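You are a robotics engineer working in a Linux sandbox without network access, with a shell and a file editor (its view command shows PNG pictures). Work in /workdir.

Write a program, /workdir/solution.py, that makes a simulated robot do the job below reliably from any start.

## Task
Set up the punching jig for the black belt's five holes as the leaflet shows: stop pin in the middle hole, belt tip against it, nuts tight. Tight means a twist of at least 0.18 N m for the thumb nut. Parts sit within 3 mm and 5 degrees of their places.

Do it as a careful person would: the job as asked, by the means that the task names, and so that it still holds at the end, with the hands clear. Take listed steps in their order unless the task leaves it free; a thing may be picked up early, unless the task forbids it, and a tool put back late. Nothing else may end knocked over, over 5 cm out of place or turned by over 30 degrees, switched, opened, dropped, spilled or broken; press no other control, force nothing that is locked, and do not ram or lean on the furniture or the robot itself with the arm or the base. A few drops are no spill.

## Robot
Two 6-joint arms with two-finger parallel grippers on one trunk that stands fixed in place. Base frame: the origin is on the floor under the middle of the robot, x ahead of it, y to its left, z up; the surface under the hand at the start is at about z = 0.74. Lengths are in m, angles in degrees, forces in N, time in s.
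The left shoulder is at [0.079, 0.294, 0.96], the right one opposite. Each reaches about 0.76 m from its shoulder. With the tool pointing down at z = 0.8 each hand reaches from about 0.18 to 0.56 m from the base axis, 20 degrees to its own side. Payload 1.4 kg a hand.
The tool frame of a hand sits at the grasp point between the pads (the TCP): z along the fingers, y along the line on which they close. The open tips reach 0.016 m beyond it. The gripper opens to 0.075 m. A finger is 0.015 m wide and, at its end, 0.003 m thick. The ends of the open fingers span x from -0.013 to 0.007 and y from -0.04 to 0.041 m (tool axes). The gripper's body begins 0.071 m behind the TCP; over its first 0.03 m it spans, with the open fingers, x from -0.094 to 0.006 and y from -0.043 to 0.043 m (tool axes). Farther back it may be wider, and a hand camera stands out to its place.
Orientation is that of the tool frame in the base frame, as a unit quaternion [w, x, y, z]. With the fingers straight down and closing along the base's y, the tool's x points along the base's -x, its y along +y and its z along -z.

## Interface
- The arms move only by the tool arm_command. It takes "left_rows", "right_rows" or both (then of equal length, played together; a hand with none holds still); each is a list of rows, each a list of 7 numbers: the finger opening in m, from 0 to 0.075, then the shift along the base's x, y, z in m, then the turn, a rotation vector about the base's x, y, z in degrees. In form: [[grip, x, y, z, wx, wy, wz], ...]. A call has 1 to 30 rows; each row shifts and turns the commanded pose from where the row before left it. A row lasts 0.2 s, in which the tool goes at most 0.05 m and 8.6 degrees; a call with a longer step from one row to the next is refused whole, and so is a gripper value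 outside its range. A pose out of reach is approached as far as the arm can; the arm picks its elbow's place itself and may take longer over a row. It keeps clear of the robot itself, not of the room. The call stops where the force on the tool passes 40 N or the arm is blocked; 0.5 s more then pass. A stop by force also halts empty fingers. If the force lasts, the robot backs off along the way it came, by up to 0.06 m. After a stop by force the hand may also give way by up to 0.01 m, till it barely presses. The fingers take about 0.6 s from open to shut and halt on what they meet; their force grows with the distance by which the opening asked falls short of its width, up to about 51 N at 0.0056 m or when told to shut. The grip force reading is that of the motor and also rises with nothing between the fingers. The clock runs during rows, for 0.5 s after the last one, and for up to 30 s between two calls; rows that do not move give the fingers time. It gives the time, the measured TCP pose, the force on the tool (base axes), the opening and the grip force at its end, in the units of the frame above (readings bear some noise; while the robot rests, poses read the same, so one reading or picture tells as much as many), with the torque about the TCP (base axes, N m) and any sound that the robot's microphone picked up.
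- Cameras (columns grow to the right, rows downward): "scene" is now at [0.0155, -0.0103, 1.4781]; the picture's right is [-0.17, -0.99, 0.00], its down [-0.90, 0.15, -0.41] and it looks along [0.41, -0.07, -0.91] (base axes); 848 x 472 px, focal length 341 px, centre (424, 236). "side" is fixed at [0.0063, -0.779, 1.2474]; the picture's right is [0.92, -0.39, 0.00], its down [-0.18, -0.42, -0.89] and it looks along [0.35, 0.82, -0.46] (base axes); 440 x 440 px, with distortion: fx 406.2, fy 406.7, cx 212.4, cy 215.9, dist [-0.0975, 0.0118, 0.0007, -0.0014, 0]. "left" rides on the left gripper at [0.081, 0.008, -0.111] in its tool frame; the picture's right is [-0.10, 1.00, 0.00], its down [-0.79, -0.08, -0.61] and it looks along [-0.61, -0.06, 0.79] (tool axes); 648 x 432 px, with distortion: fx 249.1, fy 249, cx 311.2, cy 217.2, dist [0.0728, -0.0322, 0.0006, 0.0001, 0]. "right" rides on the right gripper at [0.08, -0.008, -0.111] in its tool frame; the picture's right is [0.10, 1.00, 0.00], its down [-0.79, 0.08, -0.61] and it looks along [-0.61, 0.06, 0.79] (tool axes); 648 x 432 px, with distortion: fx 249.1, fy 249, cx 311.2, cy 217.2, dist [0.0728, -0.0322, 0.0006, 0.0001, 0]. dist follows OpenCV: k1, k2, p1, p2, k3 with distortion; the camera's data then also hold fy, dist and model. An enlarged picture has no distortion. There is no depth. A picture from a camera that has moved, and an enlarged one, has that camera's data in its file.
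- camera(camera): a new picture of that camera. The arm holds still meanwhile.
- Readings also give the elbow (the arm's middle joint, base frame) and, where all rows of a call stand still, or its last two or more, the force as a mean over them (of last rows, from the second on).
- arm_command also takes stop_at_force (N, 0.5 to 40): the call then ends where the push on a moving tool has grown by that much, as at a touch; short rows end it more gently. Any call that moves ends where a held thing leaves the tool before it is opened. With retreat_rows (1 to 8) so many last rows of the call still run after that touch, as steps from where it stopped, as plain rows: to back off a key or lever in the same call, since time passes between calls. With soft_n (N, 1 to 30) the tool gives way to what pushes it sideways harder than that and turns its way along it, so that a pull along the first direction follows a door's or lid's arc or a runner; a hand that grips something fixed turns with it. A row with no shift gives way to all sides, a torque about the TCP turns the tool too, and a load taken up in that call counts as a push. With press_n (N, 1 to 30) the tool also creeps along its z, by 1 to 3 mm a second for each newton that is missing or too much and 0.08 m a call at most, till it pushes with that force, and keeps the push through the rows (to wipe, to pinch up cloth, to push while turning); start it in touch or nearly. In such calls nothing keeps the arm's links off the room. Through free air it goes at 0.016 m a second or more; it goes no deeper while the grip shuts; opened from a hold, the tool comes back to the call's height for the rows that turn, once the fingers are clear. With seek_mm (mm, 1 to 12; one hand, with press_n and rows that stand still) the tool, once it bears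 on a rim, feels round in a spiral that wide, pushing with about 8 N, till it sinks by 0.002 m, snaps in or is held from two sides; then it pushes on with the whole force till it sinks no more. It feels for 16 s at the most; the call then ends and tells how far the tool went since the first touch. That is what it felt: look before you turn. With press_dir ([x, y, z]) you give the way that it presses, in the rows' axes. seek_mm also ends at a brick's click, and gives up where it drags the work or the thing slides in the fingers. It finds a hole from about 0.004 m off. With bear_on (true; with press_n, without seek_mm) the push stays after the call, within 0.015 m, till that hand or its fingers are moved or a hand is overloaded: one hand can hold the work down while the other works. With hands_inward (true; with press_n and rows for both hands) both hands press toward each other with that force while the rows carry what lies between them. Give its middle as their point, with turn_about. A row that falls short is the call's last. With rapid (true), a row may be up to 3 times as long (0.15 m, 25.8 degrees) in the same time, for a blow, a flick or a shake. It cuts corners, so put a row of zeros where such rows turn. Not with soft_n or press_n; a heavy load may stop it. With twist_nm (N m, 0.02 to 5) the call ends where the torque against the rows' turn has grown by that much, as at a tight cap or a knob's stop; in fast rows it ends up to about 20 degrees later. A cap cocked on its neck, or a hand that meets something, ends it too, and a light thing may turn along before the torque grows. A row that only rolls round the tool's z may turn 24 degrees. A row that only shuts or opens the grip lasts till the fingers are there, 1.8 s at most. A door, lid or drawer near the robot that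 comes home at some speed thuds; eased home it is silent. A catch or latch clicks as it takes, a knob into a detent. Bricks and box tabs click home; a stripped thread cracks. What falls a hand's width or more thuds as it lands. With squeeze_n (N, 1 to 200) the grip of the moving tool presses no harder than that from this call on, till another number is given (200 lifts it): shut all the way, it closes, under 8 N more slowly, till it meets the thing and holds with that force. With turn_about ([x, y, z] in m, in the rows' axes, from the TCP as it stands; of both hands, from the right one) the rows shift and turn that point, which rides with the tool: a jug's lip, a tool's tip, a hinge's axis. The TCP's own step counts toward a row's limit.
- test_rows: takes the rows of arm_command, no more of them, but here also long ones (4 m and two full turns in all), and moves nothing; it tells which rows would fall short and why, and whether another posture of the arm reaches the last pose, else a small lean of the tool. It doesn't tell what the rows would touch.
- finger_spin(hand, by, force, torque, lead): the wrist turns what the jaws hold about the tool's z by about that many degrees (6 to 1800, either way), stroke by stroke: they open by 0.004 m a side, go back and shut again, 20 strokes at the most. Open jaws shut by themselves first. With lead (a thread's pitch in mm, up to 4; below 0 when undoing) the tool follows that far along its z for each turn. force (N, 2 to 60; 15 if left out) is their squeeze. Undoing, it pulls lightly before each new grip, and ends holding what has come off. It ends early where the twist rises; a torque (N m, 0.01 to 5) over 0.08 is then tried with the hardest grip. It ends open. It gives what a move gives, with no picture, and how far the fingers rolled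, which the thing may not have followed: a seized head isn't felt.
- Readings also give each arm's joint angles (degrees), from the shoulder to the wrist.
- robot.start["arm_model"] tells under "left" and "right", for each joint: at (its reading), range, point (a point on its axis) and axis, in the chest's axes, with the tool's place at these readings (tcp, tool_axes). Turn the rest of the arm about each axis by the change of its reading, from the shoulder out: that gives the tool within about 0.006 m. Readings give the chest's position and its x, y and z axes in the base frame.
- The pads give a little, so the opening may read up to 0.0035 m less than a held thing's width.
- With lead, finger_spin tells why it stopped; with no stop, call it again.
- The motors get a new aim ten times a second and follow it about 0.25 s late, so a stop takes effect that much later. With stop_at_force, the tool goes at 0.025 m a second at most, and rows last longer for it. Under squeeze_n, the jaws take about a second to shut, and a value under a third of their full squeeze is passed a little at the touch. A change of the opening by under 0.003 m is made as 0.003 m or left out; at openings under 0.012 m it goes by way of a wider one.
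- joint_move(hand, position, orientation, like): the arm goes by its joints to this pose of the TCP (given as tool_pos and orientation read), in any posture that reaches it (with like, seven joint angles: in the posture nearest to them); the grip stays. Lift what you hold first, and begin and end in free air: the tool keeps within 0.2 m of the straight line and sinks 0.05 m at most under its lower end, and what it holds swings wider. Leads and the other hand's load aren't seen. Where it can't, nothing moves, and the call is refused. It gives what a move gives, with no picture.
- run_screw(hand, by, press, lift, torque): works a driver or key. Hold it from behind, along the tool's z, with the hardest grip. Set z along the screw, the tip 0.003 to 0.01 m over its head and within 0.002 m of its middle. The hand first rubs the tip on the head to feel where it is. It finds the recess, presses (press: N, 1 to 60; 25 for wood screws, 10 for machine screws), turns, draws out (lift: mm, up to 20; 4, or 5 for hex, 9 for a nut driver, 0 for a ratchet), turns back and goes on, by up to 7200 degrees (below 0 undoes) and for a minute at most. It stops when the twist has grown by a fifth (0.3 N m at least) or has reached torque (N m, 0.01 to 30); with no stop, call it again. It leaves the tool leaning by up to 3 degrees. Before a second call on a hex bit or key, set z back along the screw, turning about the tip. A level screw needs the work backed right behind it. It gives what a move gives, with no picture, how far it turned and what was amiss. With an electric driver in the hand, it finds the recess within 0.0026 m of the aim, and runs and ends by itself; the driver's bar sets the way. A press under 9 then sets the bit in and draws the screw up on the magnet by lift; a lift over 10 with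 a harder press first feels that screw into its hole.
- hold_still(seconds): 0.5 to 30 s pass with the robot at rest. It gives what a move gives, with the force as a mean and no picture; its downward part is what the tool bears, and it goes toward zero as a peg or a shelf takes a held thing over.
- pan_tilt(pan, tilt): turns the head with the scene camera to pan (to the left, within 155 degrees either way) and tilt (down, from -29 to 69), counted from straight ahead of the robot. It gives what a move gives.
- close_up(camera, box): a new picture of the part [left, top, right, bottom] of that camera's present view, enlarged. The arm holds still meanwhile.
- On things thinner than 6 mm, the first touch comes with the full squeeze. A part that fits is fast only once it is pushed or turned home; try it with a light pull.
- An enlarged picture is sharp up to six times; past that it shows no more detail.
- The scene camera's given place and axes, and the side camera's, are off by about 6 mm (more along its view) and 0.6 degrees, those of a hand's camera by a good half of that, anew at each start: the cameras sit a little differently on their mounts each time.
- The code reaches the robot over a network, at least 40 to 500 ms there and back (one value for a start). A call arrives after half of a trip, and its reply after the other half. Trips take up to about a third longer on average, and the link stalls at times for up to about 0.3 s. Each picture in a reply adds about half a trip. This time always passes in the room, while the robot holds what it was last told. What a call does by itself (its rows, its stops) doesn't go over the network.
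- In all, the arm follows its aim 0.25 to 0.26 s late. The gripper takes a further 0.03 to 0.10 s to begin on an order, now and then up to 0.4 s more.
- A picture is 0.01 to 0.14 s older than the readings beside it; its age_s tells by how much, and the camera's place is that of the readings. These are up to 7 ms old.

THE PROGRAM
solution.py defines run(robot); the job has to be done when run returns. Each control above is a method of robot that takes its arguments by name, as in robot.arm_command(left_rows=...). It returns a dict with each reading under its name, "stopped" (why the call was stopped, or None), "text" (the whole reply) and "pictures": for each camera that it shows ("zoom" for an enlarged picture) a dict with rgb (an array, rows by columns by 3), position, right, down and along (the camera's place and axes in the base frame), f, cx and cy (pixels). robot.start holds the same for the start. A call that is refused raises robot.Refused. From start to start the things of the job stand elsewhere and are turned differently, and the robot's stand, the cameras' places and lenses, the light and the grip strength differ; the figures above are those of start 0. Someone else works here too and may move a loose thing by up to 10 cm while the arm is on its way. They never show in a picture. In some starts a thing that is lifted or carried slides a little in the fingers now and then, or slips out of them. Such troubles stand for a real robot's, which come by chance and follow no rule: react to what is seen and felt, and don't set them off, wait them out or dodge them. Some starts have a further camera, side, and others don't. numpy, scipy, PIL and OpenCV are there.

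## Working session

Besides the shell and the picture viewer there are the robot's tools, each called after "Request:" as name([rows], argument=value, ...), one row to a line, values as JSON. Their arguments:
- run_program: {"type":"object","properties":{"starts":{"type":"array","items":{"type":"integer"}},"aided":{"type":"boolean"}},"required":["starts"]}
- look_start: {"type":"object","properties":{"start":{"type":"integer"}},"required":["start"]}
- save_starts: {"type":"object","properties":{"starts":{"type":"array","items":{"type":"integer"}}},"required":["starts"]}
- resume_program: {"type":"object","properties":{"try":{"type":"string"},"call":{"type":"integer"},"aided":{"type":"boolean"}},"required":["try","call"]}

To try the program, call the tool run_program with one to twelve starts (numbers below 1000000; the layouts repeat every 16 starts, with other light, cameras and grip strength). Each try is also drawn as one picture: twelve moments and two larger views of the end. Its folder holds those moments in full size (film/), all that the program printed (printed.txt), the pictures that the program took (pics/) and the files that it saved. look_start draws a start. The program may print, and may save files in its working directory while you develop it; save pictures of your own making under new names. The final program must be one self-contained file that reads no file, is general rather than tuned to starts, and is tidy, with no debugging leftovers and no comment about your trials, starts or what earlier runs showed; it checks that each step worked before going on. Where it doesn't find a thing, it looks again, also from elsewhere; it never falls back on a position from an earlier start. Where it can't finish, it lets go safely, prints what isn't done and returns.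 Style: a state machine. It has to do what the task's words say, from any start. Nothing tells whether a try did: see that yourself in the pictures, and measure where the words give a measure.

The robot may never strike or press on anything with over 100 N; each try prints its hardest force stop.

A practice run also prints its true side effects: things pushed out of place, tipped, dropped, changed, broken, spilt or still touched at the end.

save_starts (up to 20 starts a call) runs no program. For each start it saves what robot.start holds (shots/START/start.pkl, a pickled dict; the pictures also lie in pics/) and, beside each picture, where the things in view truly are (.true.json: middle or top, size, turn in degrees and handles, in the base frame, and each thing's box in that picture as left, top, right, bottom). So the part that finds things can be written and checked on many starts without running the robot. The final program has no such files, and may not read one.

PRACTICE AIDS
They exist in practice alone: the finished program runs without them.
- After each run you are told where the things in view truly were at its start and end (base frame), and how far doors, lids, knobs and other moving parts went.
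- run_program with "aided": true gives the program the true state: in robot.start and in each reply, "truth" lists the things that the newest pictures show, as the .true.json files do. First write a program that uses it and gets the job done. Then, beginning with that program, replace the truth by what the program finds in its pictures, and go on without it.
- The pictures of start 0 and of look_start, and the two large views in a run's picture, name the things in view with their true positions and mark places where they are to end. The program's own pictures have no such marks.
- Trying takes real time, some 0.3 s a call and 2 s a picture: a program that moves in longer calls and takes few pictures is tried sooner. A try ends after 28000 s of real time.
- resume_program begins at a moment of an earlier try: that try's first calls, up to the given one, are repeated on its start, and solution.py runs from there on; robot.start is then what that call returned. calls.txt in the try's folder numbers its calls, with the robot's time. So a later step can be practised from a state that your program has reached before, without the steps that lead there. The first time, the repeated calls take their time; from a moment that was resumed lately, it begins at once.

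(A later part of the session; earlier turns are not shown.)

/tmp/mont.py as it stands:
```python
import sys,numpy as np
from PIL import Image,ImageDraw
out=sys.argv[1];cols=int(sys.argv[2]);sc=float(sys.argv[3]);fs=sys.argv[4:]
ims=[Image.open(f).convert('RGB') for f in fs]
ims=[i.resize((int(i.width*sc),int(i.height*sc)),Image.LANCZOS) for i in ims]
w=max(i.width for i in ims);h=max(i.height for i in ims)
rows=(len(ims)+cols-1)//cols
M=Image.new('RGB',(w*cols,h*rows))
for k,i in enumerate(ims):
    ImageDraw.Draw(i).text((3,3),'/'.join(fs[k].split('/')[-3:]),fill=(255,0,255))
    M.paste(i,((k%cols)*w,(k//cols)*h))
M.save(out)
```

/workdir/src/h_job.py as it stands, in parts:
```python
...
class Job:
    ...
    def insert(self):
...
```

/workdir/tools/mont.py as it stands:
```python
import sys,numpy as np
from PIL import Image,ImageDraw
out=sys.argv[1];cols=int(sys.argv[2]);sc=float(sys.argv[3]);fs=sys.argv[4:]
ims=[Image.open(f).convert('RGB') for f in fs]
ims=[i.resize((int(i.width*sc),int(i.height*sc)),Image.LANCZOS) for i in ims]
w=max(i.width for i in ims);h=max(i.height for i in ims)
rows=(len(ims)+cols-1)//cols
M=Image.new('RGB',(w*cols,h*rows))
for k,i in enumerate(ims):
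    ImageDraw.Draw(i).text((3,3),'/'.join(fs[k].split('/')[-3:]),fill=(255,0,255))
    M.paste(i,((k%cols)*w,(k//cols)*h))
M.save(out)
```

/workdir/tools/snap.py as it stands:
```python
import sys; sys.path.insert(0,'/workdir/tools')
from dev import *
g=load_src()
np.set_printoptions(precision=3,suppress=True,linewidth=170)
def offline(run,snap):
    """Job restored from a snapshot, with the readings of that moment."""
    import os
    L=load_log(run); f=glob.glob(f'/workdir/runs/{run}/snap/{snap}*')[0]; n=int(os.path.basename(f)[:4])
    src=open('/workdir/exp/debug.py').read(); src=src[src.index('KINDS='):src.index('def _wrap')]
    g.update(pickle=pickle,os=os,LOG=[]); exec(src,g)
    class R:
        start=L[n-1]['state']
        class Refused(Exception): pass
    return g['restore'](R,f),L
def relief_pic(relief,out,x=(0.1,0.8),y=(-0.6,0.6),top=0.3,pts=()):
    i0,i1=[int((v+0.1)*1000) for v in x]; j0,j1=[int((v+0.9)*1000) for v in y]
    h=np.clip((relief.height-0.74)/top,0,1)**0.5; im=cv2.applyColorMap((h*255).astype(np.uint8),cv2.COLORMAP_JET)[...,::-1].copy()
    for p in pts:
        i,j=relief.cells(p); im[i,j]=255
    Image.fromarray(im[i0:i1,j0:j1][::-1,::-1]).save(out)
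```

View /workdir/runs/039_start198/film.png

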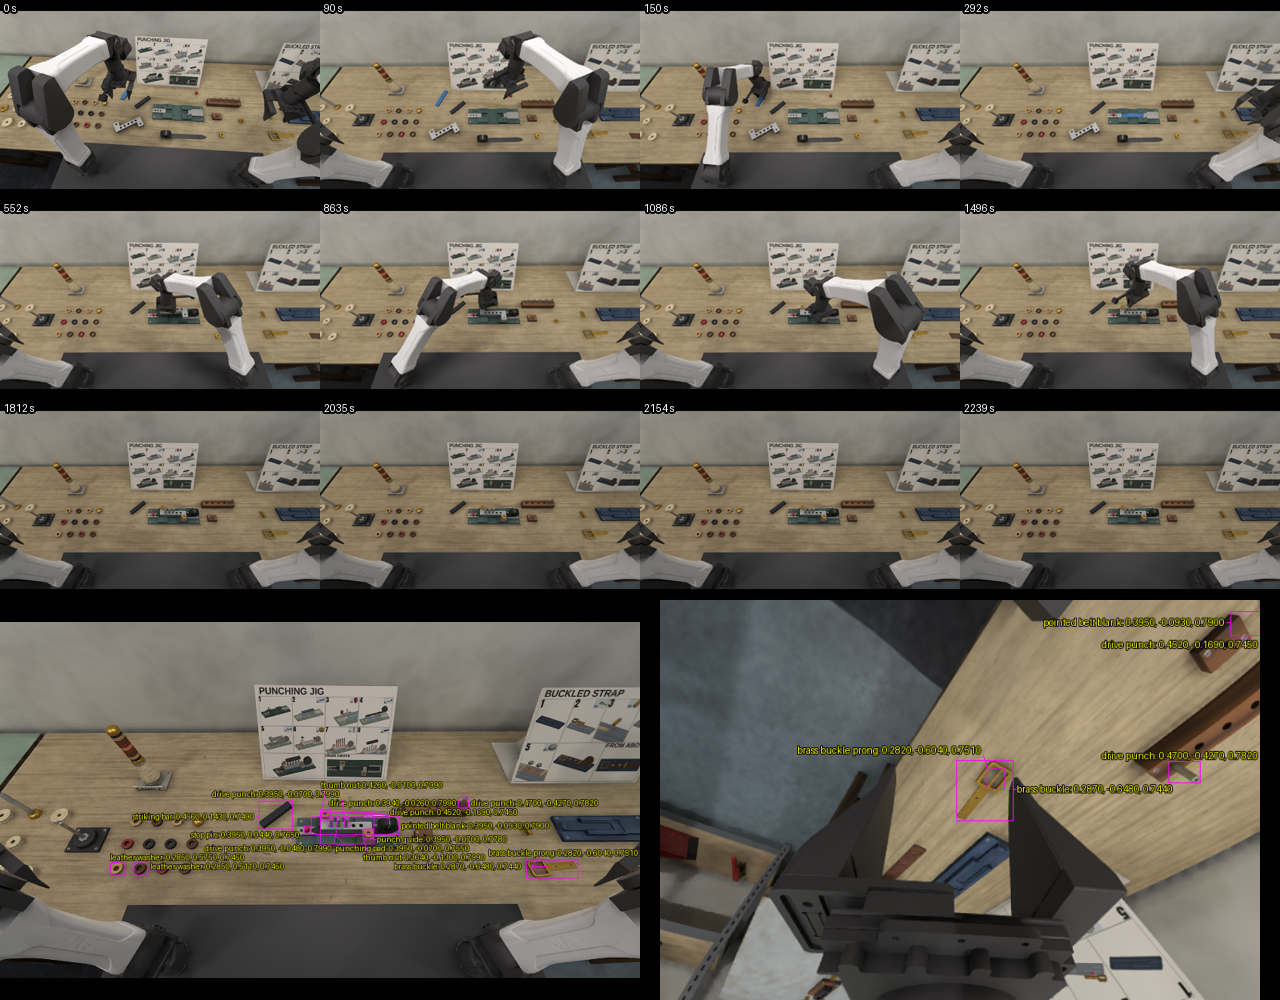

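```bash
cd /workdir && ls runs/039_start198/fits | head -30 | tr '\n' ' '; python tools/mont.py /tmp/m.png 2 1 runs/039_start198/fits/005_punch.jpg runs/039_start198/fits/006_punch.jpg runs/039_start198/fits/018_punch.jpg runs/039_start198/fits/019_punch.jpg; cat src/c_vision.py
```

```text
003_punch.jpg 004_punch.jpg 005_punch.jpg 006_punch.jpg 009_punch.jpg 010_punch.jpg 011_punch.jpg 012_punch.jpg 015_punch.jpg 016_punch.jpg 017_punch.jpg 018_punch.jpg 019_punch.jpg 022_punch.jpg 023_punch.jpg 024_punch.jpg 025_punch.jpg 026_punch.jpg 027_punch.jpg 028_punch.jpg 031_punch.jpg 032_punch.jpg 033_punch.jpg 034_punch.jpg 035_punch.jpg 036_punch.jpg 037_punch.jpg 040_punch.jpg 041_punch.jpg 042_punch.jpg 

# ---------------------------------------------------------------- seeing

# Colours are compared as logarithms (brightness, red-green, yellow-blue), so that the step across
# an edge doesn't depend on the exposure or the colour cast.
TO_TONE = np.array([[1 / 3, 1 / 3, 1 / 3], [1, -1, 0], [0.5, 0.5, -1]], np.float32)

# material: its tone against the table's, and how much its brightness varies with the light
TONES = {
    "wood": (0.0, 0.0, 0.0, 0.15),
    "green": (-0.65, -0.50, -0.50, 0.25),
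    "steel": (0.1, -0.10, -0.30, 0.45),
    "bevel": (-0.5, -0.10, -0.30, 0.45),
    "finger": (-1.2, -0.10, -0.35, 0.4),
    "rod": (-0.4, -0.03, -0.18, 0.45),
    "brass bore": (-1.0, 0.15, 0.5, 0.45),
    "hole": (-1.3, -0.15, -0.35, 0.5),
    "blue": (-0.15, -0.62, -0.88, 0.25),
    "red": (-0.7, 1.0, 0.38, 0.3),
    "red top": (-0.5, 0.7, 0.15, 0.4),
    "brass": (-0.2, 0.13, 0.66, 0.6),
    "black": (-0.9, -0.11, -0.34, 0.4),
    "walnut": (-0.7, 0.22, 0.17, 0.3),
    "hand": (-1.2, -0.10, -0.35, 0.4),
}
SHADE = 0.35
SEEN = 0.45  # the quality from which a fit is believed
CONFIRMED = 0.3  # the same where the thing has just been seen there
FOUND = 0.4  # the least quality, weighed by how well the outline matched, of a thing that was searched for

Fit = namedtuple("Fit", "pose cov quality count")
Edges = namedtuple("Edges", "view points directions step slack typed")


class View:
    """A picture and its camera, whose pose may be given in place of the one that came with it."""

    def __init__(self, picture, camera=None):
        self.rgb = np.asarray(picture["rgb"])
        self.size = np.array(self.rgb.shape[1::-1])
        self.f = np.array([picture["f"], picture.get("fy", picture["f"])], float)
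        self.centre = np.array([picture["cx"], picture["cy"]], float) - 0.5
        self.dist = np.asarray(picture.get("dist", np.zeros(5)), float)
        self.camera = camera_pose(picture) if camera is None else camera
        self.tone = np.log(self.rgb.astype(np.float32) + 10) @ TO_TONE.T

    @property
    def eye(self):
        return self.camera[:3, 3]

    def project(self, points):
        local = (np.asarray(points) - self.eye) @ self.camera[:3, :3]
        xy = np.clip(local[..., :2] / np.maximum(local[..., 2:], 1e-3), -1.6, 1.6)
        k1, k2, p1, p2, _ = self.dist
        x, y, r2 = xy[..., 0], xy[..., 1], np.minimum((xy ** 2).sum(-1), 2.6)
        gain = 1 + k1 * r2 + k2 * r2 ** 2
        bent = np.stack([x * gain + 2 * p1 * x * y + p2 * (r2 + 2 * x * x),
                         y * gain + 2 * p2 * x * y + p1 * (r2 + 2 * y * y)], -1)
        return bent * self.f + self.centre

    def rays(self, uv):
        """The directions of those pixels of an enlarged picture, which has no distortion."""
        return unit(np.insert((uv - self.centre) / self.f, 2, 1, axis=-1) @ self.camera[:3, :3].T)

    def inside(self, uv, margin=0):
        return np.all((uv >= margin) & (uv <= self.size - 1 - margin), axis=-1)

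    def pixel(self, point):
        """The size in m of one pixel at that point."""
        return max((point - self.eye) @ self.camera[:3, 2], 0.03) / self.f[0]


def camera_pose(picture):
    axes = np.column_stack([picture["right"], picture["down"], picture["along"]])
    return pose(picture["position"], Rotation.from_matrix(axes).as_matrix())


def lookup(image, uv):
    flat = uv.reshape(-1, uv.shape[-2], 2).astype(np.float32)
    return cv2.remap(image, flat, None, cv2.INTER_LINEAR, borderMode=cv2.BORDER_REPLICATE).reshape(*uv.shape[:-1], -1)


def visible_edges(view, solids, T, others, most=2400):
    """Edge points of a body that the view should show, each with the change of tone across it."""
    eye = apply(inv(T), view.eye)
    found = [np.zeros((0, 7))]
    for solid in solids:
        middle = apply(T, solid.middle)
        pixel = view.pixel(middle)
        if view.inside(view.project(middle), -1.5 * solid.radius / pixel):
            points, directions = solid.edges(eye, max(3 * pixel, min(8 * pixel, solid.radius / 8)))
            found.append(np.c_[points, directions, np.full(len(points), solid.sunk)])
    found = np.vstack(found)
    found = found[view.inside(view.project(apply(T, found[:, :3])), 6)]
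    found = found[np.linspace(0, len(found) - 1, min(len(found), most)).astype(int)]
    points, directions = found[:, :3], found[:, 3:6]

    rays = apply(T, points) - view.eye
    distance, rays = norm(rays, axis=1) - found[:, 6], unit(rays)
    across = np.cross(rays, directions @ T[:3, :3].T)
    side = unit(across) * 2.0 / view.f[0]
    bodies = [(solids, T)] + list(others)
    depth = cast(view.eye, rays, bodies)[0]
    keep = np.flatnonzero((depth > distance - 0.4 * MM) & (norm(across, axis=1) > 0.3))
    (d0, m0, n0), (d1, m1, n1) = (cast(view.eye, unit(rays[keep] + s * side[keep]), bodies) for s in (-1, 1))
    typed = m0 != m1
    real = (typed | ((n0 * n1).sum(1) < 0.8)) & (m0 != "hand") & (m1 != "hand")
    real &= np.minimum(d0, d1) > distance[keep] - (3 * MM + 8 * distance[keep] / view.f[0]) / norm(across[keep], axis=1)
    t0, t1 = (np.array([TONES[name] for name in m]).reshape(-1, 4) for m in (m0, m1))
    step = t1[:, :3] - t0[:, :3]
    step[:, 0] += SHADE * (n1[:, 2] - n0[:, 2])
    slack = np.hypot(t0[:, 3], t1[:, 3])
    return Edges(view, points[keep][real], directions[keep][real], step[real], slack[real], typed[real])


def edge_normals(edges, T):
    """Where the edge points fall in the picture, and the unit normals of the edges there."""
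    world = apply(T, edges.points)
    uv = edges.view.project(world)
    along = unit(edges.view.project(world + 0.1 * MM * edges.directions @ T[:3, :3].T) - uv)
    return uv, np.c_[-along[:, 1], along[:, 0]]


def edge_match(edges, step):
    """0 to 1: how well measured steps of tone (edge, trial, 3) agree with the expected ones."""
    expected = edges.step[:, None, :]
    colour = norm(edges.step[:, 1:], axis=1)[:, None]
    off = step - 0.8 * expected
    light = (off[..., 0] / (edges.slack[:, None] + 0.3 * np.abs(expected[..., 0]) + 0.5 * colour)) ** 2
    hue = (off[..., 1:] ** 2).sum(-1) / (0.12 + 0.35 * colour) ** 2
    strength = (step ** 2).sum(-1)
    return strength / (strength + 0.12 ** 2) * np.exp(-0.5 * hue) / (1 + light / 3) ** 2


def best_shift(edges, T, reach):
    """The shift in the picture, up to reach pixels, under which the edges match best, and that match."""
    pick = np.linspace(0, len(edges.points) - 1, min(len(edges.points), 250)).astype(int)
    edges = Edges(edges.view, *(a[pick] for a in edges[1:]))
    uv, normal = edge_normals(edges, T)
    stride = max(1.5, reach / 14)
    tone = cv2.GaussianBlur(edges.view.tone, (0, 0), 0.5 * stride)
    ticks = np.arange(-reach, reach + 1e-6, stride)
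    shifts = np.array([s for s in itertools.product(ticks, ticks) if norm(s) <= reach])
    at, half = uv[:, None] + shifts, max(2.0, 1.1 * stride) * normal[:, None]
    match = edge_match(edges, lookup(tone, at + half) - lookup(tone, at - half)) * edges.view.inside(at)
    score = np.average(match, axis=0, weights=0.3 + edges.typed) * (1 - 0.1 * (norm(shifts, axis=1) / reach) ** 2)
    return shifts[score.argmax()], score.max(), stride


def edge_offsets(edges, T, reach):
    """For each edge point: how far along its normal the matching edge lies, and how well it matches."""
    uv, normal = edge_normals(edges, T)
    ticks = np.arange(-int(reach) - 4, int(reach) + 5)
    line = uv[:, None] + ticks[:, None] * normal[:, None]
    along = np.c_[normal[:, 1], -normal[:, 0]][:, None]
    profile = sum(lookup(edges.view.tone, line + k * along) for k in (-1.5, 0, 1.5)) / 3
    slope = norm(profile[:, 4:-2] - profile[:, 2:-4], axis=-1)
    before, here, after = slope[:, :-2], slope[:, 1:-1], slope[:, 2:]
    match = edge_match(edges, (profile[:, 7:-1] + profile[:, 6:-2] - profile[:, 2:-6] - profile[:, 1:-7]) / 2)
    match = match * ((here >= before) & (here > after) & edges.view.inside(line[:, 4:-4], 2))
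    ticks = ticks[4:-4]
    rank = match * np.sqrt(here / (here.max(1, keepdims=True) + 1e-6)) * np.exp(-0.5 * (ticks / (0.8 * reach)) ** 2)
    row, best = np.arange(len(uv)), rank.argmax(1)
    a, b, c = before[row, best], here[row, best], after[row, best]
    fraction = np.clip(0.5 * (a - c) / np.minimum(a - 2 * b + c, -1e-6), -0.5, 0.5)
    return ticks[best] + fraction, match[row, best]


def edge_jacobian(edges, T):
    """Pixels that each edge point moves along its normal for a step of the body."""
    uv, normal = edge_normals(edges, T)
    moved = [edges.view.project(apply(T @ nudge(1e-5 * e), edges.points)) for e in np.eye(6)]
    return np.stack([((m - uv) * normal).sum(1) for m in moved], 1) / 1e-5


def agreement(normals, agrees, weights):
    """0 to 1: how well the edges agree, as a whole and in the direction in which they do so least."""
    shown, matched = (normals.T @ (normals * w[:, None]) + np.eye(3) for w in (weights, weights * agrees))
    return np.sqrt(np.average(agrees, weights=weights) * np.linalg.eigvals(inv(shown) @ matched).real.min())


def fit(views, solids, T0, cov, others=()):
    """Fit a body's edges to the views, from the pose T0 with that covariance (in the body's frame)."""
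    def gather(T):
        found = (visible_edges(view, solids, T, others) for view in views)
        return [edges for edges in found if len(edges.points) > 8]

    T, sets = T0, gather(T0)
    if not sets:
        return Fit(T0, cov, 0.0, 0)
    main = max(sets, key=lambda edges: len(edges.points))
    middle = main.points.mean(0)
    J = np.stack([main.view.project(apply(T0 @ nudge(1e-5 * e), middle)) - main.view.project(apply(T0, middle))
                  for e in np.eye(6)], 1) / 1e-5
    reach = 2.5 * np.sqrt(np.linalg.eigvalsh(J @ cov @ J.T).max())
    remaining = cov
    if reach > 6:
        offset, _, stride = best_shift(main, T0, min(reach, 120))
        gain = cov @ J.T @ inv(J @ cov @ J.T + np.eye(2) * stride ** 2 / 4)
        T, remaining = T0 @ nudge(gain @ offset), cov - gain @ J @ cov
        sets = gather(T)
    doubt = max([np.sqrt(np.einsum("ij,jk,ik->i", j, remaining, j)).mean()
                 for j in (edge_jacobian(edges, T) for edges in sets)], default=0)
    reaches = [r for r in (20, 14, 10, 7, 5) if r < 4 * doubt + 4] + [4, 3, 3]
    prior = inv(cov + 1e-12 * np.eye(6))
    information = prior
    for k, reach in enumerate(reaches):
        if k in (2, len(reaches) - 2):
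            sets = gather(T)
        if not sets:
            return Fit(T0, cov, 0.0, 0)
        offset, match = np.hstack([edge_offsets(edges, T, reach) for edges in sets])
        J = np.vstack([edge_jacobian(edges, T) for edges in sets])
        typed = np.hstack([edges.typed for edges in sets])
        strength = match * (0.4 + 0.6 * typed) * min(1, 12 / np.sqrt(len(J)))
        drift, step = step_of(inv(T0) @ T), np.zeros(6)
        for scale in (0.6 * reach, 0.4 * reach, 0.3 * reach, 0.25 * reach):
            weight = strength / (1 + ((offset - J @ step) / scale) ** 2) ** 2 / max(1, reach / 4) ** 2
            information = prior + J.T @ (J * weight[:, None])
            step = np.linalg.solve(information, J.T @ (weight * offset) - prior @ drift)
        T = T @ nudge(step)
    agrees = np.minimum(match / 0.35, 1) * np.exp(-0.5 * ((offset - J @ step) / 1.5) ** 2)
    return Fit(T, inv(information), agreement(unit(J[:, :3]), agrees, 0.2 + typed), len(J))


# ---------------------------------------------------------------- searching

def table_tone(view):
    spots = np.array([(x, y, TABLE) for x in np.arange(0.25, 0.66, 0.01) for y in np.arange(-0.6, 0.6, 0.01)])
    uv = view.project(spots)
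    uv = uv[view.inside(uv)]
    tones = lookup(view.tone, uv[None])[0] if len(uv) > 30 else view.tone.reshape(-1, 3)
    return np.median(tones[tones[:, 2] >= np.percentile(tones[:, 2], 35)], axis=0)


def likeness(view, material):
    """For each pixel, from 0 to 1: that it shows the material and not the table."""
    tone = cv2.GaussianBlur(view.tone, (0, 0), 0.8) - table_tone(view)

    def chance(name):
        *mean, slack = TONES[name]
        off = (tone - np.float32(mean)) / np.float32([slack + 0.1, *[0.08 + 0.2 * norm(mean[1:])] * 2])
        return np.exp(-0.5 * (off ** 2).sum(-1))

    own = chance(material)
    return own / (own + chance("wood") + 0.05)


def change(view, earlier):
    """For each pixel, from 0 to 1: that it shows something else than in the earlier view."""
    step = cv2.GaussianBlur(view.tone - earlier.tone, (0, 0), 0.8)
    step = ((step - np.median(step, axis=(0, 1))) ** 2 @ np.float32([1, 3, 3])) ** 2
    return step / (step + 0.25 ** 4)


def silhouette(view, solids, T, corner, size):
    """The mask of a body in the part of the picture that begins at the corner."""
    mask = np.zeros(size[::-1], np.uint8)
    for solid in solids:
        uv = (view.project(apply(T, solid.corners)) - corner) * 8
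        cv2.fillConvexPoly(mask, cv2.convexHull(uv.astype(np.int32)), 1, shift=3)
    return mask


def on_table(view, uv, height):
    """The point of the table over which that pixel's ray passes at that height."""
    ray = view.rays(uv)
    return view.eye + ray * (TABLE + height - view.eye[2]) / min(ray[2], -0.05) - UP * height


def match_outline(view, like, solids, T, patch):
    """Slide the body's outline over a patch of the likeness; the best score and the pose there."""
    uv = view.project(apply(T, np.vstack([solid.corners for solid in solids])))
    rim = max(2, int(4 * MM / view.pixel(T[:3, 3])))
    corner = np.floor(uv.min(0)).astype(int) - rim
    size = np.ceil(uv.max(0)).astype(int) + rim + 1 - corner
    inner = silhouette(view, solids, T, corner, size)
    ring = cv2.dilate(inner, np.ones((2 * rim + 1,) * 2, np.uint8)) - inner
    template = (inner / max(inner.sum(), 1) - ring / max(ring.sum(), 1)).astype(np.float32)
    (left, top), extent = patch[:2] - size // 2, patch[2:] + size
    area = cv2.warpAffine(like, np.float32([[1, 0, -left], [0, 1, -top]]), tuple(int(v) for v in extent))
    _, score, _, place = cv2.minMaxLoc(cv2.matchTemplate(area, template, cv2.TM_CCORR))
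    middle = view.project(T[:3, 3]) + (left, top) + place - corner
    return score, pose(on_table(view, middle, T[2, 3] - TABLE) + UP * (T[2, 3] - TABLE), T[:3, :3])


def search(view, like, kind, solids, known):
    """Rough poses, with scores, at which the outline of the solids covers a patch of the likeness."""
    blobs = cv2.morphologyEx((like > 0.5).astype(np.uint8), cv2.MORPH_CLOSE, np.ones((3, 3), np.uint8))
    _, _, patches, middles = cv2.connectedComponentsWithStats(blobs)
    found = []
    for patch, uv in zip(patches[1:], middles[1:]):
        if patch[4] < 20:
            continue
        ray = view.rays(uv)
        ground = max((view.eye + ray * cast(view.eye, ray[None], known)[0])[2] - TABLE, 0)
        for rest in (raised(rest, ground) for rest in kind.rests):
            spot = on_table(view, uv, rest[2, 3])
            if not (0.1 < spot[0] < 0.8 and abs(spot[1]) < 0.75 and ground < 0.07):
                continue
            if not 0.15 < patch[4] / max(silhouette(view, solids, pose(spot) @ rest, np.zeros(2), view.size).sum(), 1) < 6:
                continue
            yaws = range(0, 360, 6) if on_its_side(rest) else [0] if kind.round else range(0, 360 // len(kind.turns), 5)
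            tried = [match_outline(view, like, solids, pose(spot) @ turn("z", yaw) @ rest, patch[:4]) for yaw in yaws]
            scores = np.array([score for score, _ in tried])
            peaks = (scores >= np.roll(scores, 1)) & (scores >= np.roll(scores, -1)) & (scores > 0.8 * scores.max())
            found += [tried[k] for k in np.flatnonzero(peaks) if scores[k] > 0.2]
    return found


def search_colour(view, kind, known):
    """Where the view shows the kind's colour, outside the known bodies."""
    rays = view.rays(np.dstack(np.meshgrid(*(np.arange(1, size, 3) for size in view.size))))
    free = cast(view.eye, rays.reshape(-1, 3), known)[1].reshape(rays.shape[:2]) == "wood"
    like = likeness(view, kind.colour) * cv2.resize(np.float32(free), tuple(int(size) for size in view.size))
    return search(view, like, kind, [solid for solid in kind.solids if solid.material == kind.colour], [])


def collar_up(view, T):
    """Whether the thumb nut that stands at T shows the dark rim of its collar on its wide face."""
    a, r = np.meshgrid(np.arange(0, 360, 8) * DEG, np.arange(6.75, 11.3, 0.25), indexing="ij")
    face = T[:3, 3] + np.dstack([r * np.cos(a), r * np.sin(a), np.full(r.shape, 7 if T[2, 2] > 0 else 2.6)]) * MM
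    brightness = lookup(cv2.GaussianBlur(view.tone, (0, 0), 0.8), view.project(face))[..., 0]
    return np.median(np.abs(brightness[:, 2:] - brightness[:, :-2]).max(1)) > 0.35


def world_spread(T, mm, degrees):
    """The covariance, in the body's frame, of doubts given along the base's axes."""
    A = carry_step(pose(rot=T[:3, :3].T))
    return A @ spread(np.asarray(mm), np.asarray(degrees)) @ A.T
```

View /tmp/m.png

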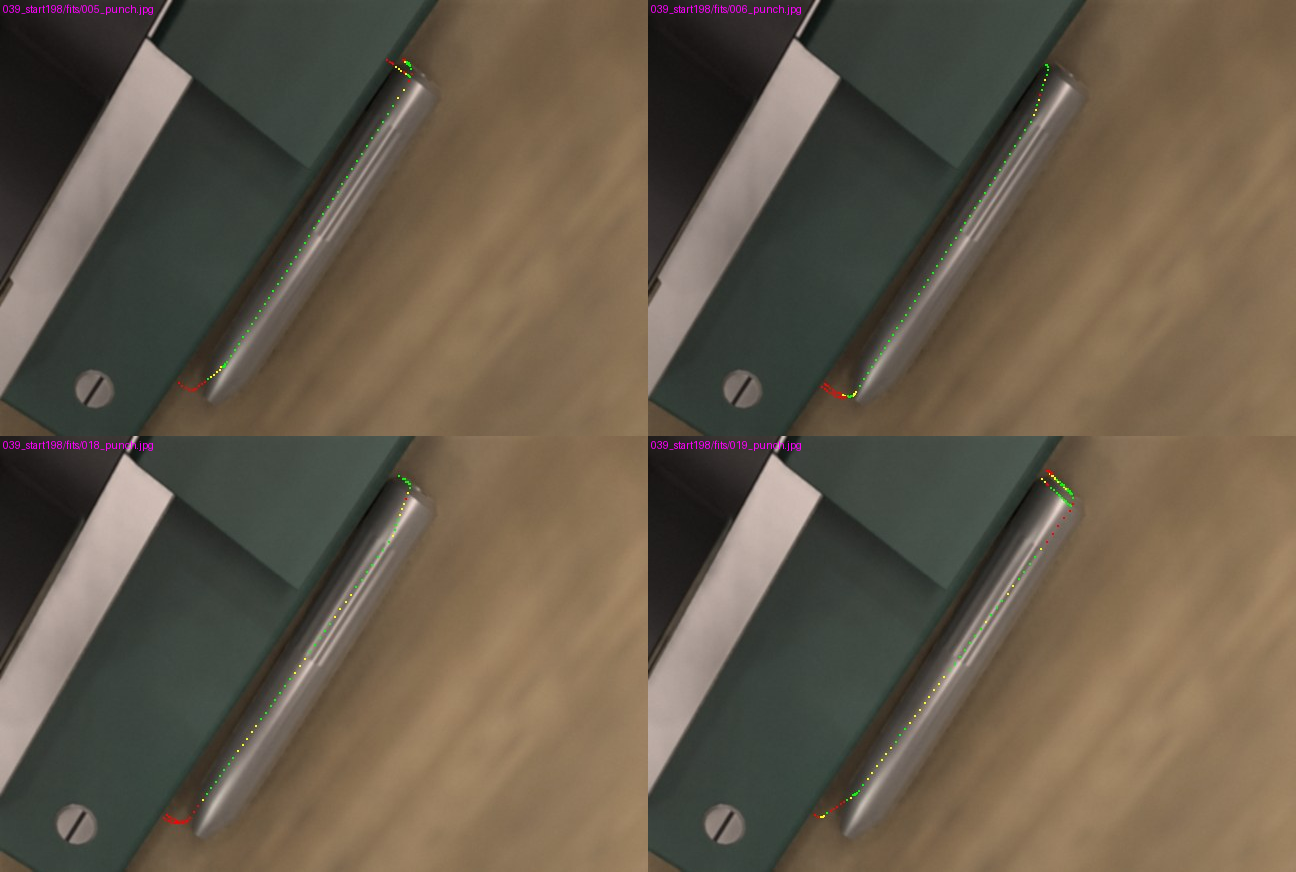

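```bash
cd /workdir && cat tools/dev.py; cat /tmp/v2.py; cat exp/base3.py; cat src/a_geom.py | sed -n 1,110p
```

```text
import sys,json,glob,pickle,os
from PIL import Image
def load_src(*names):
    g={}
    for f in sorted(glob.glob('/workdir/src/*.py')):
        if not names or os.path.basename(f)[0] in names: exec(compile(open(f).read(),f,'exec'),g)
    return g
import numpy as np, cv2
def pic(f):
    f=f if f.endswith('.png') else glob.glob(f+'*.png')[0]
    p=json.load(open(f[:-4]+'.json')); p['rgb']=np.array(Image.open(f).convert('RGB')); return p
def overlay(g,view,items,others=(),sc=1,text=''):
    im=cv2.resize(view.rgb,None,fx=sc,fy=sc,interpolation=cv2.INTER_CUBIC)
    for solids,T in items:
        e=g['visible_edges'](view,solids,T,others)
        if len(e.points)==0: continue
        uv,n=g['edge_normals'](e,T); off,m=g['edge_offsets'](e,T,3)
        for p,o,k in zip(uv,off,m):
            c=(0,255,0) if k>0.2 and abs(o)<1.5 else (255,255,0) if k>0.2 else (255,0,0)
            q=((p+0.5)*sc).astype(int); im[max(q[1]-1,0):q[1]+1,max(q[0]-1,0):q[0]+1]=c
    cv2.putText(im,text,(4,14),0,0.45,(255,0,255),1)
    return im
def sheet(ims,out,cols=3,sc=1):
    ims=[cv2.resize(i,None,fx=sc,fy=sc,interpolation=cv2.INTER_AREA) for i in ims]
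    w=max(i.shape[1] for i in ims);h=max(i.shape[0] for i in ims);rows=(len(ims)+cols-1)//cols
    M=np.zeros((rows*h,cols*w,3),np.uint8)
    for k,i in enumerate(ims): M[k//cols*h:k//cols*h+i.shape[0],k%cols*w:k%cols*w+i.shape[1]]=i
    Image.fromarray(M).save(out)
def load_log(run):
    L=pickle.load(open(f'/workdir/runs/{run}/log.pkl','rb'))
    for l in L:
        for p in l['out'].get('pictures',{}).values(): p['rgb']=cv2.imdecode(p['rgb'],1)
    return L
def bundle(g,make,D,items,free,iters=4):
    """items: list of [views,T,cov,others]; refines dims D (mm) jointly with the poses."""
    G=type('G',(),g)
    for it in range(iters):
        S=make(D); Sk=[make({**D,k:D[k]+0.05}) for k in free]
        H=np.eye(len(free))*0.3; b=np.zeros(len(free)); rr=[]
        for item in items:
            views,T,cov,others=item[:4]
            r=g['fit'](views,S,T,cov,others); item[1]=T=r.pose
            A=[];B=[];O=[];W=[]
            for v in views:
                eye=g['apply'](np.linalg.inv(T),v.eye)
                e=g['visible_edges'](v,S,T,others)
                if len(e.points)<8: continue
                off,m=g['edge_offsets'](e,T,4 if it<2 else 3); Jp=g['edge_jacobian'](e,T); uv,n=g['edge_normals'](e,T)
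                # which solid/edge does each point belong to: nearest dense sample
                from scipy.spatial import cKDTree
                def dense(SS,ref):
                    out=[]
                    for s,s0 in zip(SS,ref):
                        if hasattr(s,'rims'):
                            rims=s.rims[1:] if s.flat else s.rims
                            P=[s.rim(z,rad,90)[0] for z,rad in rims]
                            if not s.flat: P+=[P[0]+(P[1]-P[0])*t for t in np.linspace(0.03,0.97,16)]
                            out+=P
                        else:
                            out+=[a+(c-a)*np.linspace(0.002,0.998,120)[:,None] for a,c in s.lines]
                    return np.vstack(out)
                P0=dense(S,S); idx=cKDTree(P0).query(e.points)[1]
                Jd=np.stack([((v.project(g['apply'](T,e.points+(dense(s,S)[idx]-P0[idx])))-uv)*n).sum(1)/0.05 for s in Sk],1)
                A.append(Jp);B.append(Jd);O.append(off);W.append(m/(1+(off/2)**2)**2)
            if not A: continue
            A,B,O,W=np.vstack(A),np.vstack(B),np.hstack(O),np.hstack(W)
            Hp=A.T@(A*W[:,None])+np.linalg.inv(cov+1e-12*np.eye(6))*(item[4] if len(item)>4 else 1); C=B.T@(A*W[:,None])
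            H+=B.T@(B*W[:,None])-C@np.linalg.solve(Hp,C.T); b+=B.T@(W*O)-C@np.linalg.solve(Hp,A.T@(W*O))
            rr.append((r.quality,np.sqrt(np.average(O**2,weights=W))))
        d=np.linalg.solve(H,b)
        for k,x in zip(free,d): D[k]+=x
        print(it,np.mean(rr,0).round(3),np.min(rr,0).round(2),{k:round(float(D[k]),2) for k in free})
    return D
def fit_items(g,run,name,pick=None):
    L=load_log(run); F=pickle.load(open(f'/workdir/runs/{run}/fits.pkl','rb')); out=[]
    for f in F:
        if f['name']!=name or (pick and not pick(f)): continue
        views=[g['View'](list(L[c-1]['out']['pictures'].values())[0],cam) for c,cam in f['cams']]
        st=L[f['call']-1]['state']; others=[]
        for n,k,T in f['others']:
            if n=='hand' and k>2:
                side=min(('left','right'),key=lambda s:np.linalg.norm(np.array(st[s+'_tool_pos'])-T[:3,3])); others.append((g['hand_solids'](st[side+'_grip_width']),T))
            elif n=='jig' and name!='jig': others.append((g['JIG'].solids,T))
        out.append([views,f['fit'][0],f['cov'],others,1,f['n']])
    return out
import sys,re,time; sys.path.insert(0,'/workdir/tools')
from snap import *
globals().update(g)
from collections import Counter
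def case(run):
    run='034_start'+run; ls=open(f'/workdir/runs/{run}/debug.txt').read().split('\n')
    k=next(i for i,l in enumerate(ls) if 'no way was found' in l); n=int([l for l in ls[:k] if '== plan' in l][0 if 0 else -1].split()[0])
    j,L=offline(run,'%04d_plan'%n); t=next(t for t in j.bench.things if not t.done); return j,t,n
if __name__=='__main__':
  ims=[]
  for run in ('192','197','198','201'):
    j,t,n=case(run); R=j.bench.relief(t); kind=t.kind
    print(run,n,kind.name,t.pose[:3,3],t.pose[:3,2],[len(a.failures) for a in j.arms])
    for arm in j.arms:
        rows=[]
        for cost,grip in grips_for(kind,True):
            for turned in kind.turns:
                T=t.pose@turned@grip
                if not from_above(T): continue
                P=arm.skin_at(T,hand_skin(kind.width+7*MM)); i,jj=R.cells(P); room=P[:,2]-R.widened[1][i,jj]; w=room.argmin()
                rows.append((round(np.degrees(np.arctan2(-grip[2,0],-grip[2,2]))),*(apply(grip,PINCH)[[0,2]]*1e3).round(1),round(arm.margin(T)),round(room[w]*1e3,1),(apply(inv(T),P[w])*1e3).round(),round(R.room(arm.skin_at(hovering(T,HOVER),OPEN_HAND),6)*1e3)))
        rows=[r for r in rows if r[3]>3]; rows.sort(key=lambda r:-r[4])
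        for r in rows[:3]: print('   ',arm.side,*r)
    relief_pic(R,'/tmp/r.png',(0.2,0.7),(-0.45,0.3),pts=[apply(t.pose,kind.skin)]); ims.append(np.array(Image.open('/tmp/r.png')))
  sheet(ims,'/tmp/o.png',2,0.8)
import pickle,time,os
from PIL import Image
np.set_printoptions(precision=2,suppress=True,linewidth=170)
LOG=[]
class L:
    def __init__(s,r): s.r=r; s.start=r.start; s.Refused=r.Refused; s.last=r.start; s.n=0
    def __getattr__(s,n):
        f=getattr(s.r,n)
        def g(**k):
            o=f(**k); s.n+=1
            if 'left_tool_pos' in o: s.last=o
            lo=dict(o,pictures={c:dict(p,rgb=cv2.imencode('.jpg',p['rgb'],[cv2.IMWRITE_JPEG_QUALITY,96])[1]) for c,p in o.get('pictures',{}).items()})
            LOG.append(dict(n=s.n,name=n,args=k,out=lo,state={a:b for a,b in s.last.items() if a!='pictures'}))
            return o
        return g
def save(): pickle.dump(LOG,open('log.pkl','wb'))
import copy
import functools
import itertools
import re
from collections import namedtuple

import cv2
import numpy as np
from scipy.spatial import ConvexHull
from scipy.spatial.transform import Rotation

MM = 0.001
DEG = np.pi / 180
TABLE = 0.74
UP = np.array([0.0, 0.0, 1.0])

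norm = np.linalg.norm
inv = np.linalg.inv


# ---------------------------------------------------------------- poses

def pose(p=(0, 0, 0), rot=None):
    T = np.eye(4)
    T[:3, 3] = p
    if rot is not None:
        T[:3, :3] = rot
    return T


def shift(x=0.0, y=0.0, z=0.0):
    return pose((x, y, z))


def raised(T, height):
    return shift(z=height) @ T


def rotation(vector):
    return cv2.Rodrigues(np.asarray(vector, float))[0]


def rotation_vector(rot):
    return Rotation.from_matrix(rot).as_rotvec()


def turn(axis, degrees):
    return pose(rot=rotation(np.eye(3)["xyz".index(axis)] * degrees * DEG))


def nudge(step):
    """The pose of a small step given as (shift, rotation vector)."""
    return pose(step[:3], rotation(step[3:]))


def step_of(T):
    return np.r_[T[:3, 3], rotation_vector(T[:3, :3])]


def carry_step(T):
    """The matrix that takes a step in the frame T to the frame in which T is given."""
    A = np.zeros((6, 6))
    A[:3, :3] = A[3:, 3:] = T[:3, :3]
    A[:3, 3:] = np.cross(T[:3, 3], T[:3, :3], axisb=0, axisc=0)
    return A


def apply(T, points):
    return np.asarray(points) @ T[:3, :3].T + T[:3, 3]


def unit(v):
    return v / np.maximum(norm(v, axis=-1, keepdims=True), 1e-12)


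def heading(T):
    return np.arctan2(T[1, 0], T[0, 0]) / DEG


def on_its_side(T):
    return abs(T[2, 2]) < 0.5


def gap(A, B):
    """Distance in m and angle in degrees between two poses."""
    return norm(A[:3, 3] - B[:3, 3]), norm(rotation_vector(A[:3, :3].T @ B[:3, :3])) / DEG


def blend(A, B, share):
    rot = rotation(share * rotation_vector(B[:3, :3] @ A[:3, :3].T)) @ A[:3, :3]
    return pose(A[:3, 3] + share * (B[:3, 3] - A[:3, 3]), rot)


def frame_along(z, p=(0, 0, 0)):
    """The frame at p whose z is the given direction, turned no more than that needs."""
    z = unit(np.asarray(z, float))
    axis = np.cross(UP, z)
    axis = unit(axis) if norm(axis) > 1e-9 else np.array([1.0, 0, 0])
    return pose(p, rotation(axis * np.arccos(np.clip(z[2], -1, 1))))


def spread(mm, degrees):
    """A pose covariance from its standard deviations."""
    return np.diag(np.r_[np.ones(3) * mm * MM, np.ones(3) * degrees * DEG] ** 2)


# ---------------------------------------------------------------- shapes (sizes in mm)

class Solid:
    """A convex piece of one material, with the straight edges that a camera may see."""
```

```bash
cd /workdir && cat > /tmp/w1.py <<'EOF'
import sys; sys.path.insert(0,'/workdir/tools')
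from snap import *
globals().update(g)
import os
rows=[]
for d in sorted(glob.glob('/workdir/runs/0[234]*')):
    if not os.path.exists(d+'/fits.pkl'): continue
    F=pickle.load(open(d+'/fits.pkl','rb'))
    for f in F:
        if f['name']=='punch' and abs(f['T0'][2,2])<0.3 and f['T0'][2,3]<0.77 and os.path.exists(d+'/fits/%03d_punch.jpg'%f['n']):
            c=f['cams'][0][1]
            if c[2,3]<1.2: rows.append((os.path.basename(d),f['n'],round(f['fit'][2],2),f['fit'][3],f['fit'][0][:3,3].round(3),round(np.sqrt(f['cov'][:3,:3].trace())*1e3,1)))
last=None
for r in rows:
    if r[0]!=last: print(); print(r[0],end=' '); last=r[0]
    print(r[1],r[2],'(%d)'%r[5],end='; ')
EOF
python /tmp/w1.py
```

```text
032_start175 154 0.36 (8); 166 0.24 (4); 167 0.27 (4); 168 0.26 (4); 169 0.2 (4); 170 0.23 (4); 171 0.09 (4); 172 0.21 (4); 173 0.18 (4); 174 0.14 (4); 175 0.08 (4); 176 0.17 (4); 177 0.1 (4); 178 0.51 (4); 179 0.42 (4); 180 0.54 (4); 181 0.27 (4); 182 0.63 (4); 183 0.44 (4); 184 0.33 (4); 185 0.21 (4); 186 0.29 (4); 187 0.2 (4); 188 0.17 (4); 189 0.3 (4); 190 0.27 (4); 191 0.2 (4); 192 0.36 (4); 193 0.4 (4); 194 0.11 (4); 195 0.12 (4); 196 0.65 (4); 204 0.26 (4); 205 0.45 (4); 206 0.55 (4); 207 0.2 (4); 208 0.12 (4); 209 0.43 (4); 210 0.11 (4); 211 0.22 (4); 212 0.39 (4); 213 0.42 (4); 214 0.26 (4); 215 0.18 (4); 216 0.17 (4); 217 0.23 (4); 218 0.2 (4); 219 0.16 (4); 220 0.28 (4); 221 0.36 (4); 222 0.36 (4); 223 0.29 (4); 224 0.46 (4); 225 0.43 (4); 226 0.12 (4); 227 0.12 (4); 228 0.53 (4); 229 0.54 (4); 230 0.19 (4); 231 0.2 (4); 232 0.42 (4); 233 0.92 (4); 244 0.14 (4); 245 0.09 (4); 246 0.17 (4); 247 0.13 (4); 248 0.42 (4); 249 0.28 (4); 250 0.18 (4); 251 0.78 (4); 252 0.35 (4); 253 0.11 (4); 254 0.24 (4); 255 0.45 (4); 256 0.28 (4); 257 0.45 (4); 258 0.21 (4); 259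 0.3 (4); 260 0.17 (4); 261 0.2 (4); 262 0.25 (4); 263 0.28 (4); 264 0.34 (4); 265 0.39 (4); 266 0.4 (4); 267 0.47 (4); 268 0.1 (4); 269 0.13 (4); 270 0.44 (4); 271 0.63 (4); 272 0.31 (4); 273 0.17 (4); 274 0.16 (4); 275 0.42 (4); 276 0.32 (4); 277 0.48 (4); 278 0.35 (4); 279 0.59 (4); 280 0.42 (4); 281 0.44 (4); 282 0.15 (4); 283 0.41 (4); 284 0.4 (4); 285 0.41 (4); 286 0.38 (4); 287 0.28 (4); 288 0.17 (4); 289 0.11 (4); 290 0.17 (4); 291 0.27 (4); 292 0.64 (4); 302 0.0 (4); 303 0.0 (4); 304 0.43 (4); 305 0.29 (4); 306 0.35 (4); 307 0.23 (4); 308 0.42 (4); 309 0.3 (4); 310 0.26 (4); 311 0.33 (4); 312 0.13 (4); 313 0.16 (4); 314 0.09 (4); 315 0.39 (4); 316 0.26 (4); 317 0.44 (4); 318 0.82 (4); 326 0.34 (4); 327 0.31 (4); 328 0.36 (4); 329 0.36 (4); 330 0.32 (4); 331 0.51 (4); 332 0.15 (4); 333 0.27 (4); 334 0.11 (4); 335 0.51 (4); 336 0.5 (4); 337 0.33 (4); 338 0.11 (4); 339 0.18 (4); 340 0.21 (4); 341 0.31 (4); 342 0.37 (4); 343 0.35 (4); 344 0.51 (4); 345 0.26 (4); 346 0.49 (4); 347 0.42 (4); 348 0.55 (4); 349 0.14 (4); 350 0.23 (4); 351 0.21 (4); 352 0.17 (4); 353 0.3 (4); 354 0.33 (4); 355 0.33 (4); 356 0.32 (4); 357 0.45 (4); 358 0.52 (4); 359 0.14 (4); 360 0.11 (4); 361 0.18 (4); 362 0.18 (4); 363 0.34 (4); 364 0.47 (4); 365 0.46 (4); 366 0.73 (4); 367 0.41 (4); 368 0.43 (4); 369 0.24 (4); 370 0.23 (4); 371 0.35 (4); 372 0.36 (4); 373 0.39 (4); 374 0.36 (4); 375 0.23 (4); 376 0.53 (4); 377 0.1 (4); 378 0.16 (4); 379 0.29 (4); 380 0.24 (4); 381 0.22 (4); 382 0.65 (4); 383 0.21 (4); 384 0.27 (4); 385 0.1 (4); 386 0.07 (4); 396 0.36 (4); 397 0.3 (4); 398 0.16 (4); 399 0.19 (4); 400 0.06 (4); 401 0.1 (4); 402 0.41 (4); 403 0.48 (4); 404 0.17 (4); 405 0.08 (4); 406 0.07 (4); 407 0.47 (4); 408 0.17 (4); 409 0.29 (4); 410 0.15 (4); 411 0.69 (4); 421 0.43 (4); 422 0.45 (4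); 423 0.24 (4); 424 0.17 (4); 425 0.33 (4); 426 0.31 (4); 427 0.48 (4); 428 0.26 (4); 429 0.36 (4); 430 0.22 (4); 431 0.34 (4); 432 0.27 (4); 433 0.24 (4); 434 0.25 (4); 435 0.22 (4); 436 0.32 (4); 437 0.21 (4); 438 0.36 (4); 439 0.21 (4); 440 0.3 (4); 441 0.4 (4); 442 0.14 (4); 443 0.53 (4); 451 0.3 (4); 452 0.18 (4); 453 0.64 (4); 461 0.49 (4); 462 0.46 (4); 463 1.0 (4); 
034_start192 219 0.16 (4); 220 0.21 (4); 221 0.81 (4); 239 0.56 (4); 240 0.51 (4); 241 0.4 (4); 242 0.53 (4); 243 0.43 (4); 244 0.52 (4); 245 0.37 (4); 246 0.32 (4); 247 0.59 (4); 248 0.56 (4); 249 0.08 (4); 250 0.12 (4); 251 0.22 (4); 252 0.24 (4); 253 0.37 (4); 254 0.42 (4); 255 0.49 (4); 256 0.48 (4); 257 0.28 (4); 258 0.41 (4); 259 0.23 (4); 260 0.27 (4); 261 0.4 (4); 262 0.29 (4); 263 0.15 (4); 264 0.14 (4); 265 0.33 (4); 266 0.27 (4); 267 0.13 (4); 268 0.17 (4); 269 0.14 (4); 270 0.25 (4); 271 0.46 (4); 272 0.46 (4); 273 0.13 (4); 274 0.07 (4); 275 0.15 (4); 276 0.08 (4); 277 0.46 (4); 278 0.42 (4); 279 0.14 (4); 280 0.27 (4); 281 0.52 (4); 282 0.55 (4); 283 0.31 (4); 284 0.23 (4); 285 0.89 (4); 303 0.2 (4); 304 0.15 (4); 305 0.16 (4); 306 0.19 (4); 307 0.27 (4); 308 0.18 (4); 309 0.13 (4); 310 0.14 (4); 311 0.39 (4); 312 0.34 (4); 313 0.41 (4); 314 0.33 (4); 315 0.32 (4); 316 0.13 (4); 317 0.16 (4); 318 0.41 (4); 319 0.46 (4); 320 0.45 (4); 321 0.37 (4); 322 0.37 (4); 323 0.23 (4); 324 0.36 (4); 325 0.12 (4); 326 0.12 (4); 327 0.38 (4); 328 0.46 (4); 329 0.41 (4); 330 0.35 (4); 331 0.3 (4); 332 0.41 (4); 333 0.24 (4); 334 0.19 (4); 335 0.42 (4); 336 0.27 (4); 337 0.12 (4); 338 0.14 (4); 339 0.32 (4); 340 0.34 (4); 341 0.0 (4); 342 0.0 (4); 343 0.11 (4); 344 0.16 (4); 345 0.14 (4); 346 0.08 (4); 347 0.4 (4); 348 0.47 (4); 349 0.15 (4); 350 0.3 (4); 351 0.54 (4); 352 0.52 (4); 353 0.69 (4); 371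 0.13 (4); 372 0.18 (4); 373 0.17 (4); 374 0.27 (4); 375 0.16 (4); 376 0.23 (4); 377 0.11 (4); 378 0.13 (4); 379 0.35 (4); 380 0.36 (4); 381 0.27 (4); 382 0.36 (4); 383 0.34 (4); 384 0.28 (4); 385 0.55 (4); 386 0.54 (4); 387 0.39 (4); 388 0.38 (4); 389 0.42 (4); 390 0.39 (4); 391 0.23 (4); 392 0.37 (4); 393 0.04 (4); 394 0.13 (4); 395 0.37 (4); 396 0.44 (4); 397 0.34 (4); 398 0.32 (4); 399 0.51 (4); 400 0.39 (4); 401 0.21 (4); 402 0.24 (4); 403 0.53 (4); 404 0.28 (4); 405 0.12 (4); 406 0.14 (4); 407 0.27 (4); 408 0.32 (4); 409 0.15 (4); 410 0.14 (4); 411 0.16 (4); 412 0.25 (4); 413 0.45 (4); 414 0.46 (4); 415 0.11 (4); 416 0.08 (4); 417 0.15 (4); 418 0.09 (4); 419 0.48 (4); 420 0.4 (4); 421 0.16 (4); 422 0.28 (4); 423 0.51 (4); 424 0.53 (4); 425 0.39 (4); 426 0.41 (4); 427 0.56 (4); 428 0.66 (4); 429 0.28 (4); 430 0.18 (4); 431 0.1 (4); 432 0.15 (4); 433 0.17 (4); 434 0.22 (4); 435 0.57 (4); 436 0.53 (4); 437 0.26 (4); 438 0.3 (4); 439 0.41 (4); 440 0.24 (4); 441 0.15 (4); 442 0.24 (4); 443 0.23 (4); 444 0.09 (4); 445 0.09 (4); 
034_start193 180 0.36 (8); 181 0.36 (8); 182 0.37 (8); 183 0.35 (8); 184 0.37 (8); 185 0.29 (8); 189 0.9 (8); 190 0.67 (8); 191 0.88 (2); 207 0.56 (8); 208 0.73 (8); 209 0.64 (8); 210 0.38 (8); 211 0.53 (2); 
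034_start198 177 0.57 (8); 178 0.43 (8); 179 0.59 (2); 238 0.38 (4); 239 0.15 (4); 240 0.28 (4); 241 0.19 (4); 242 0.09 (4); 243 0.41 (4); 244 0.41 (4); 245 0.55 (4); 246 0.23 (4); 247 0.32 (4); 248 0.5 (4); 249 0.3 (4); 250 0.51 (4); 251 0.33 (4); 252 0.12 (4); 253 0.33 (4); 254 0.67 (4); 267 0.1 (4); 268 0.18 (4); 269 0.33 (4); 270 0.2 (4); 271 0.1 (4); 272 0.08 (4); 273 0.63 (4); 274 0.59 (4); 275 0.33 (4); 276 0.26 (4); 277 0.45 (4); 278 0.42 (4); 279 0.73 (4); 
039_start198 5 0.53 (8); 6 0.41 (8); 11 0.53 (8); 12 0.46 (8); 18 0.39 (8); 19 0.57 (8); 27 0.43 (8); 28 0.5 (8); 36 0.4 (8); 37 0.57 (8); 54 0.56 (4); 55 0.22 (4); 56 0.33 (4); 57 0.49 (4); 58 0.58 (4); 59 0.18 (4); 60 0.11 (4); 61 0.34 (4); 62 0.56 (4); 63 0.39 (4); 64 0.44 (4); 65 0.91 (4); 66 0.33 (8); 67 0.55 (8); 90 0.57 (4); 91 0.73 (4); 92 0.38 (4); 93 0.34 (4); 94 0.5 (4); 95 0.63 (4); 96 0.12 (4); 97 0.31 (4); 98 0.76 (4); 99 0.51 (8); 100 0.46 (8); 110 0.13 (8); 111 0.08 (8); 112 0.11 (8); 113 0.13 (8); 114 0.07 (8); 115 0.1 (8); 120 0.16 (8); 121 0.27 (8); 122 0.16 (8); 123 0.15 (8); 124 0.09 (8); 125 0.12 (8); 148 0.31 (4); 149 0.74 (4); 150 0.38 (8); 151 0.33 (8); 152 0.3 (8); 153 0.27 (8); 154 0.39 (8); 155 0.45 (8); 
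040_start192 7 0.56 (8); 8 0.48 (8); 17 0.74 (8); 18 0.42 (8); 19 0.72 (2); 
041_start175 9 0.49 (8); 10 0.57 (8); 11 0.59 (8); 12 0.41 (8); 13 0.48 (2); 17 0.53 (8); 18 0.37 (8); 19 0.53 (2); 
```

```bash
cd /workdir/runs && python ../tools/mont.py /tmp/m.png 4 0.62 034_start193/fits/{180,189,191,208,211}_punch.jpg 034_start198/fits/{177,179}_punch.jpg 039_start198/fits/{067,099,155}_punch.jpg 040_start192/fits/{007,017}_punch.jpg 041_start175/fits/{010,011,013,017}_punch.jpg
```

```text
(no output)
```

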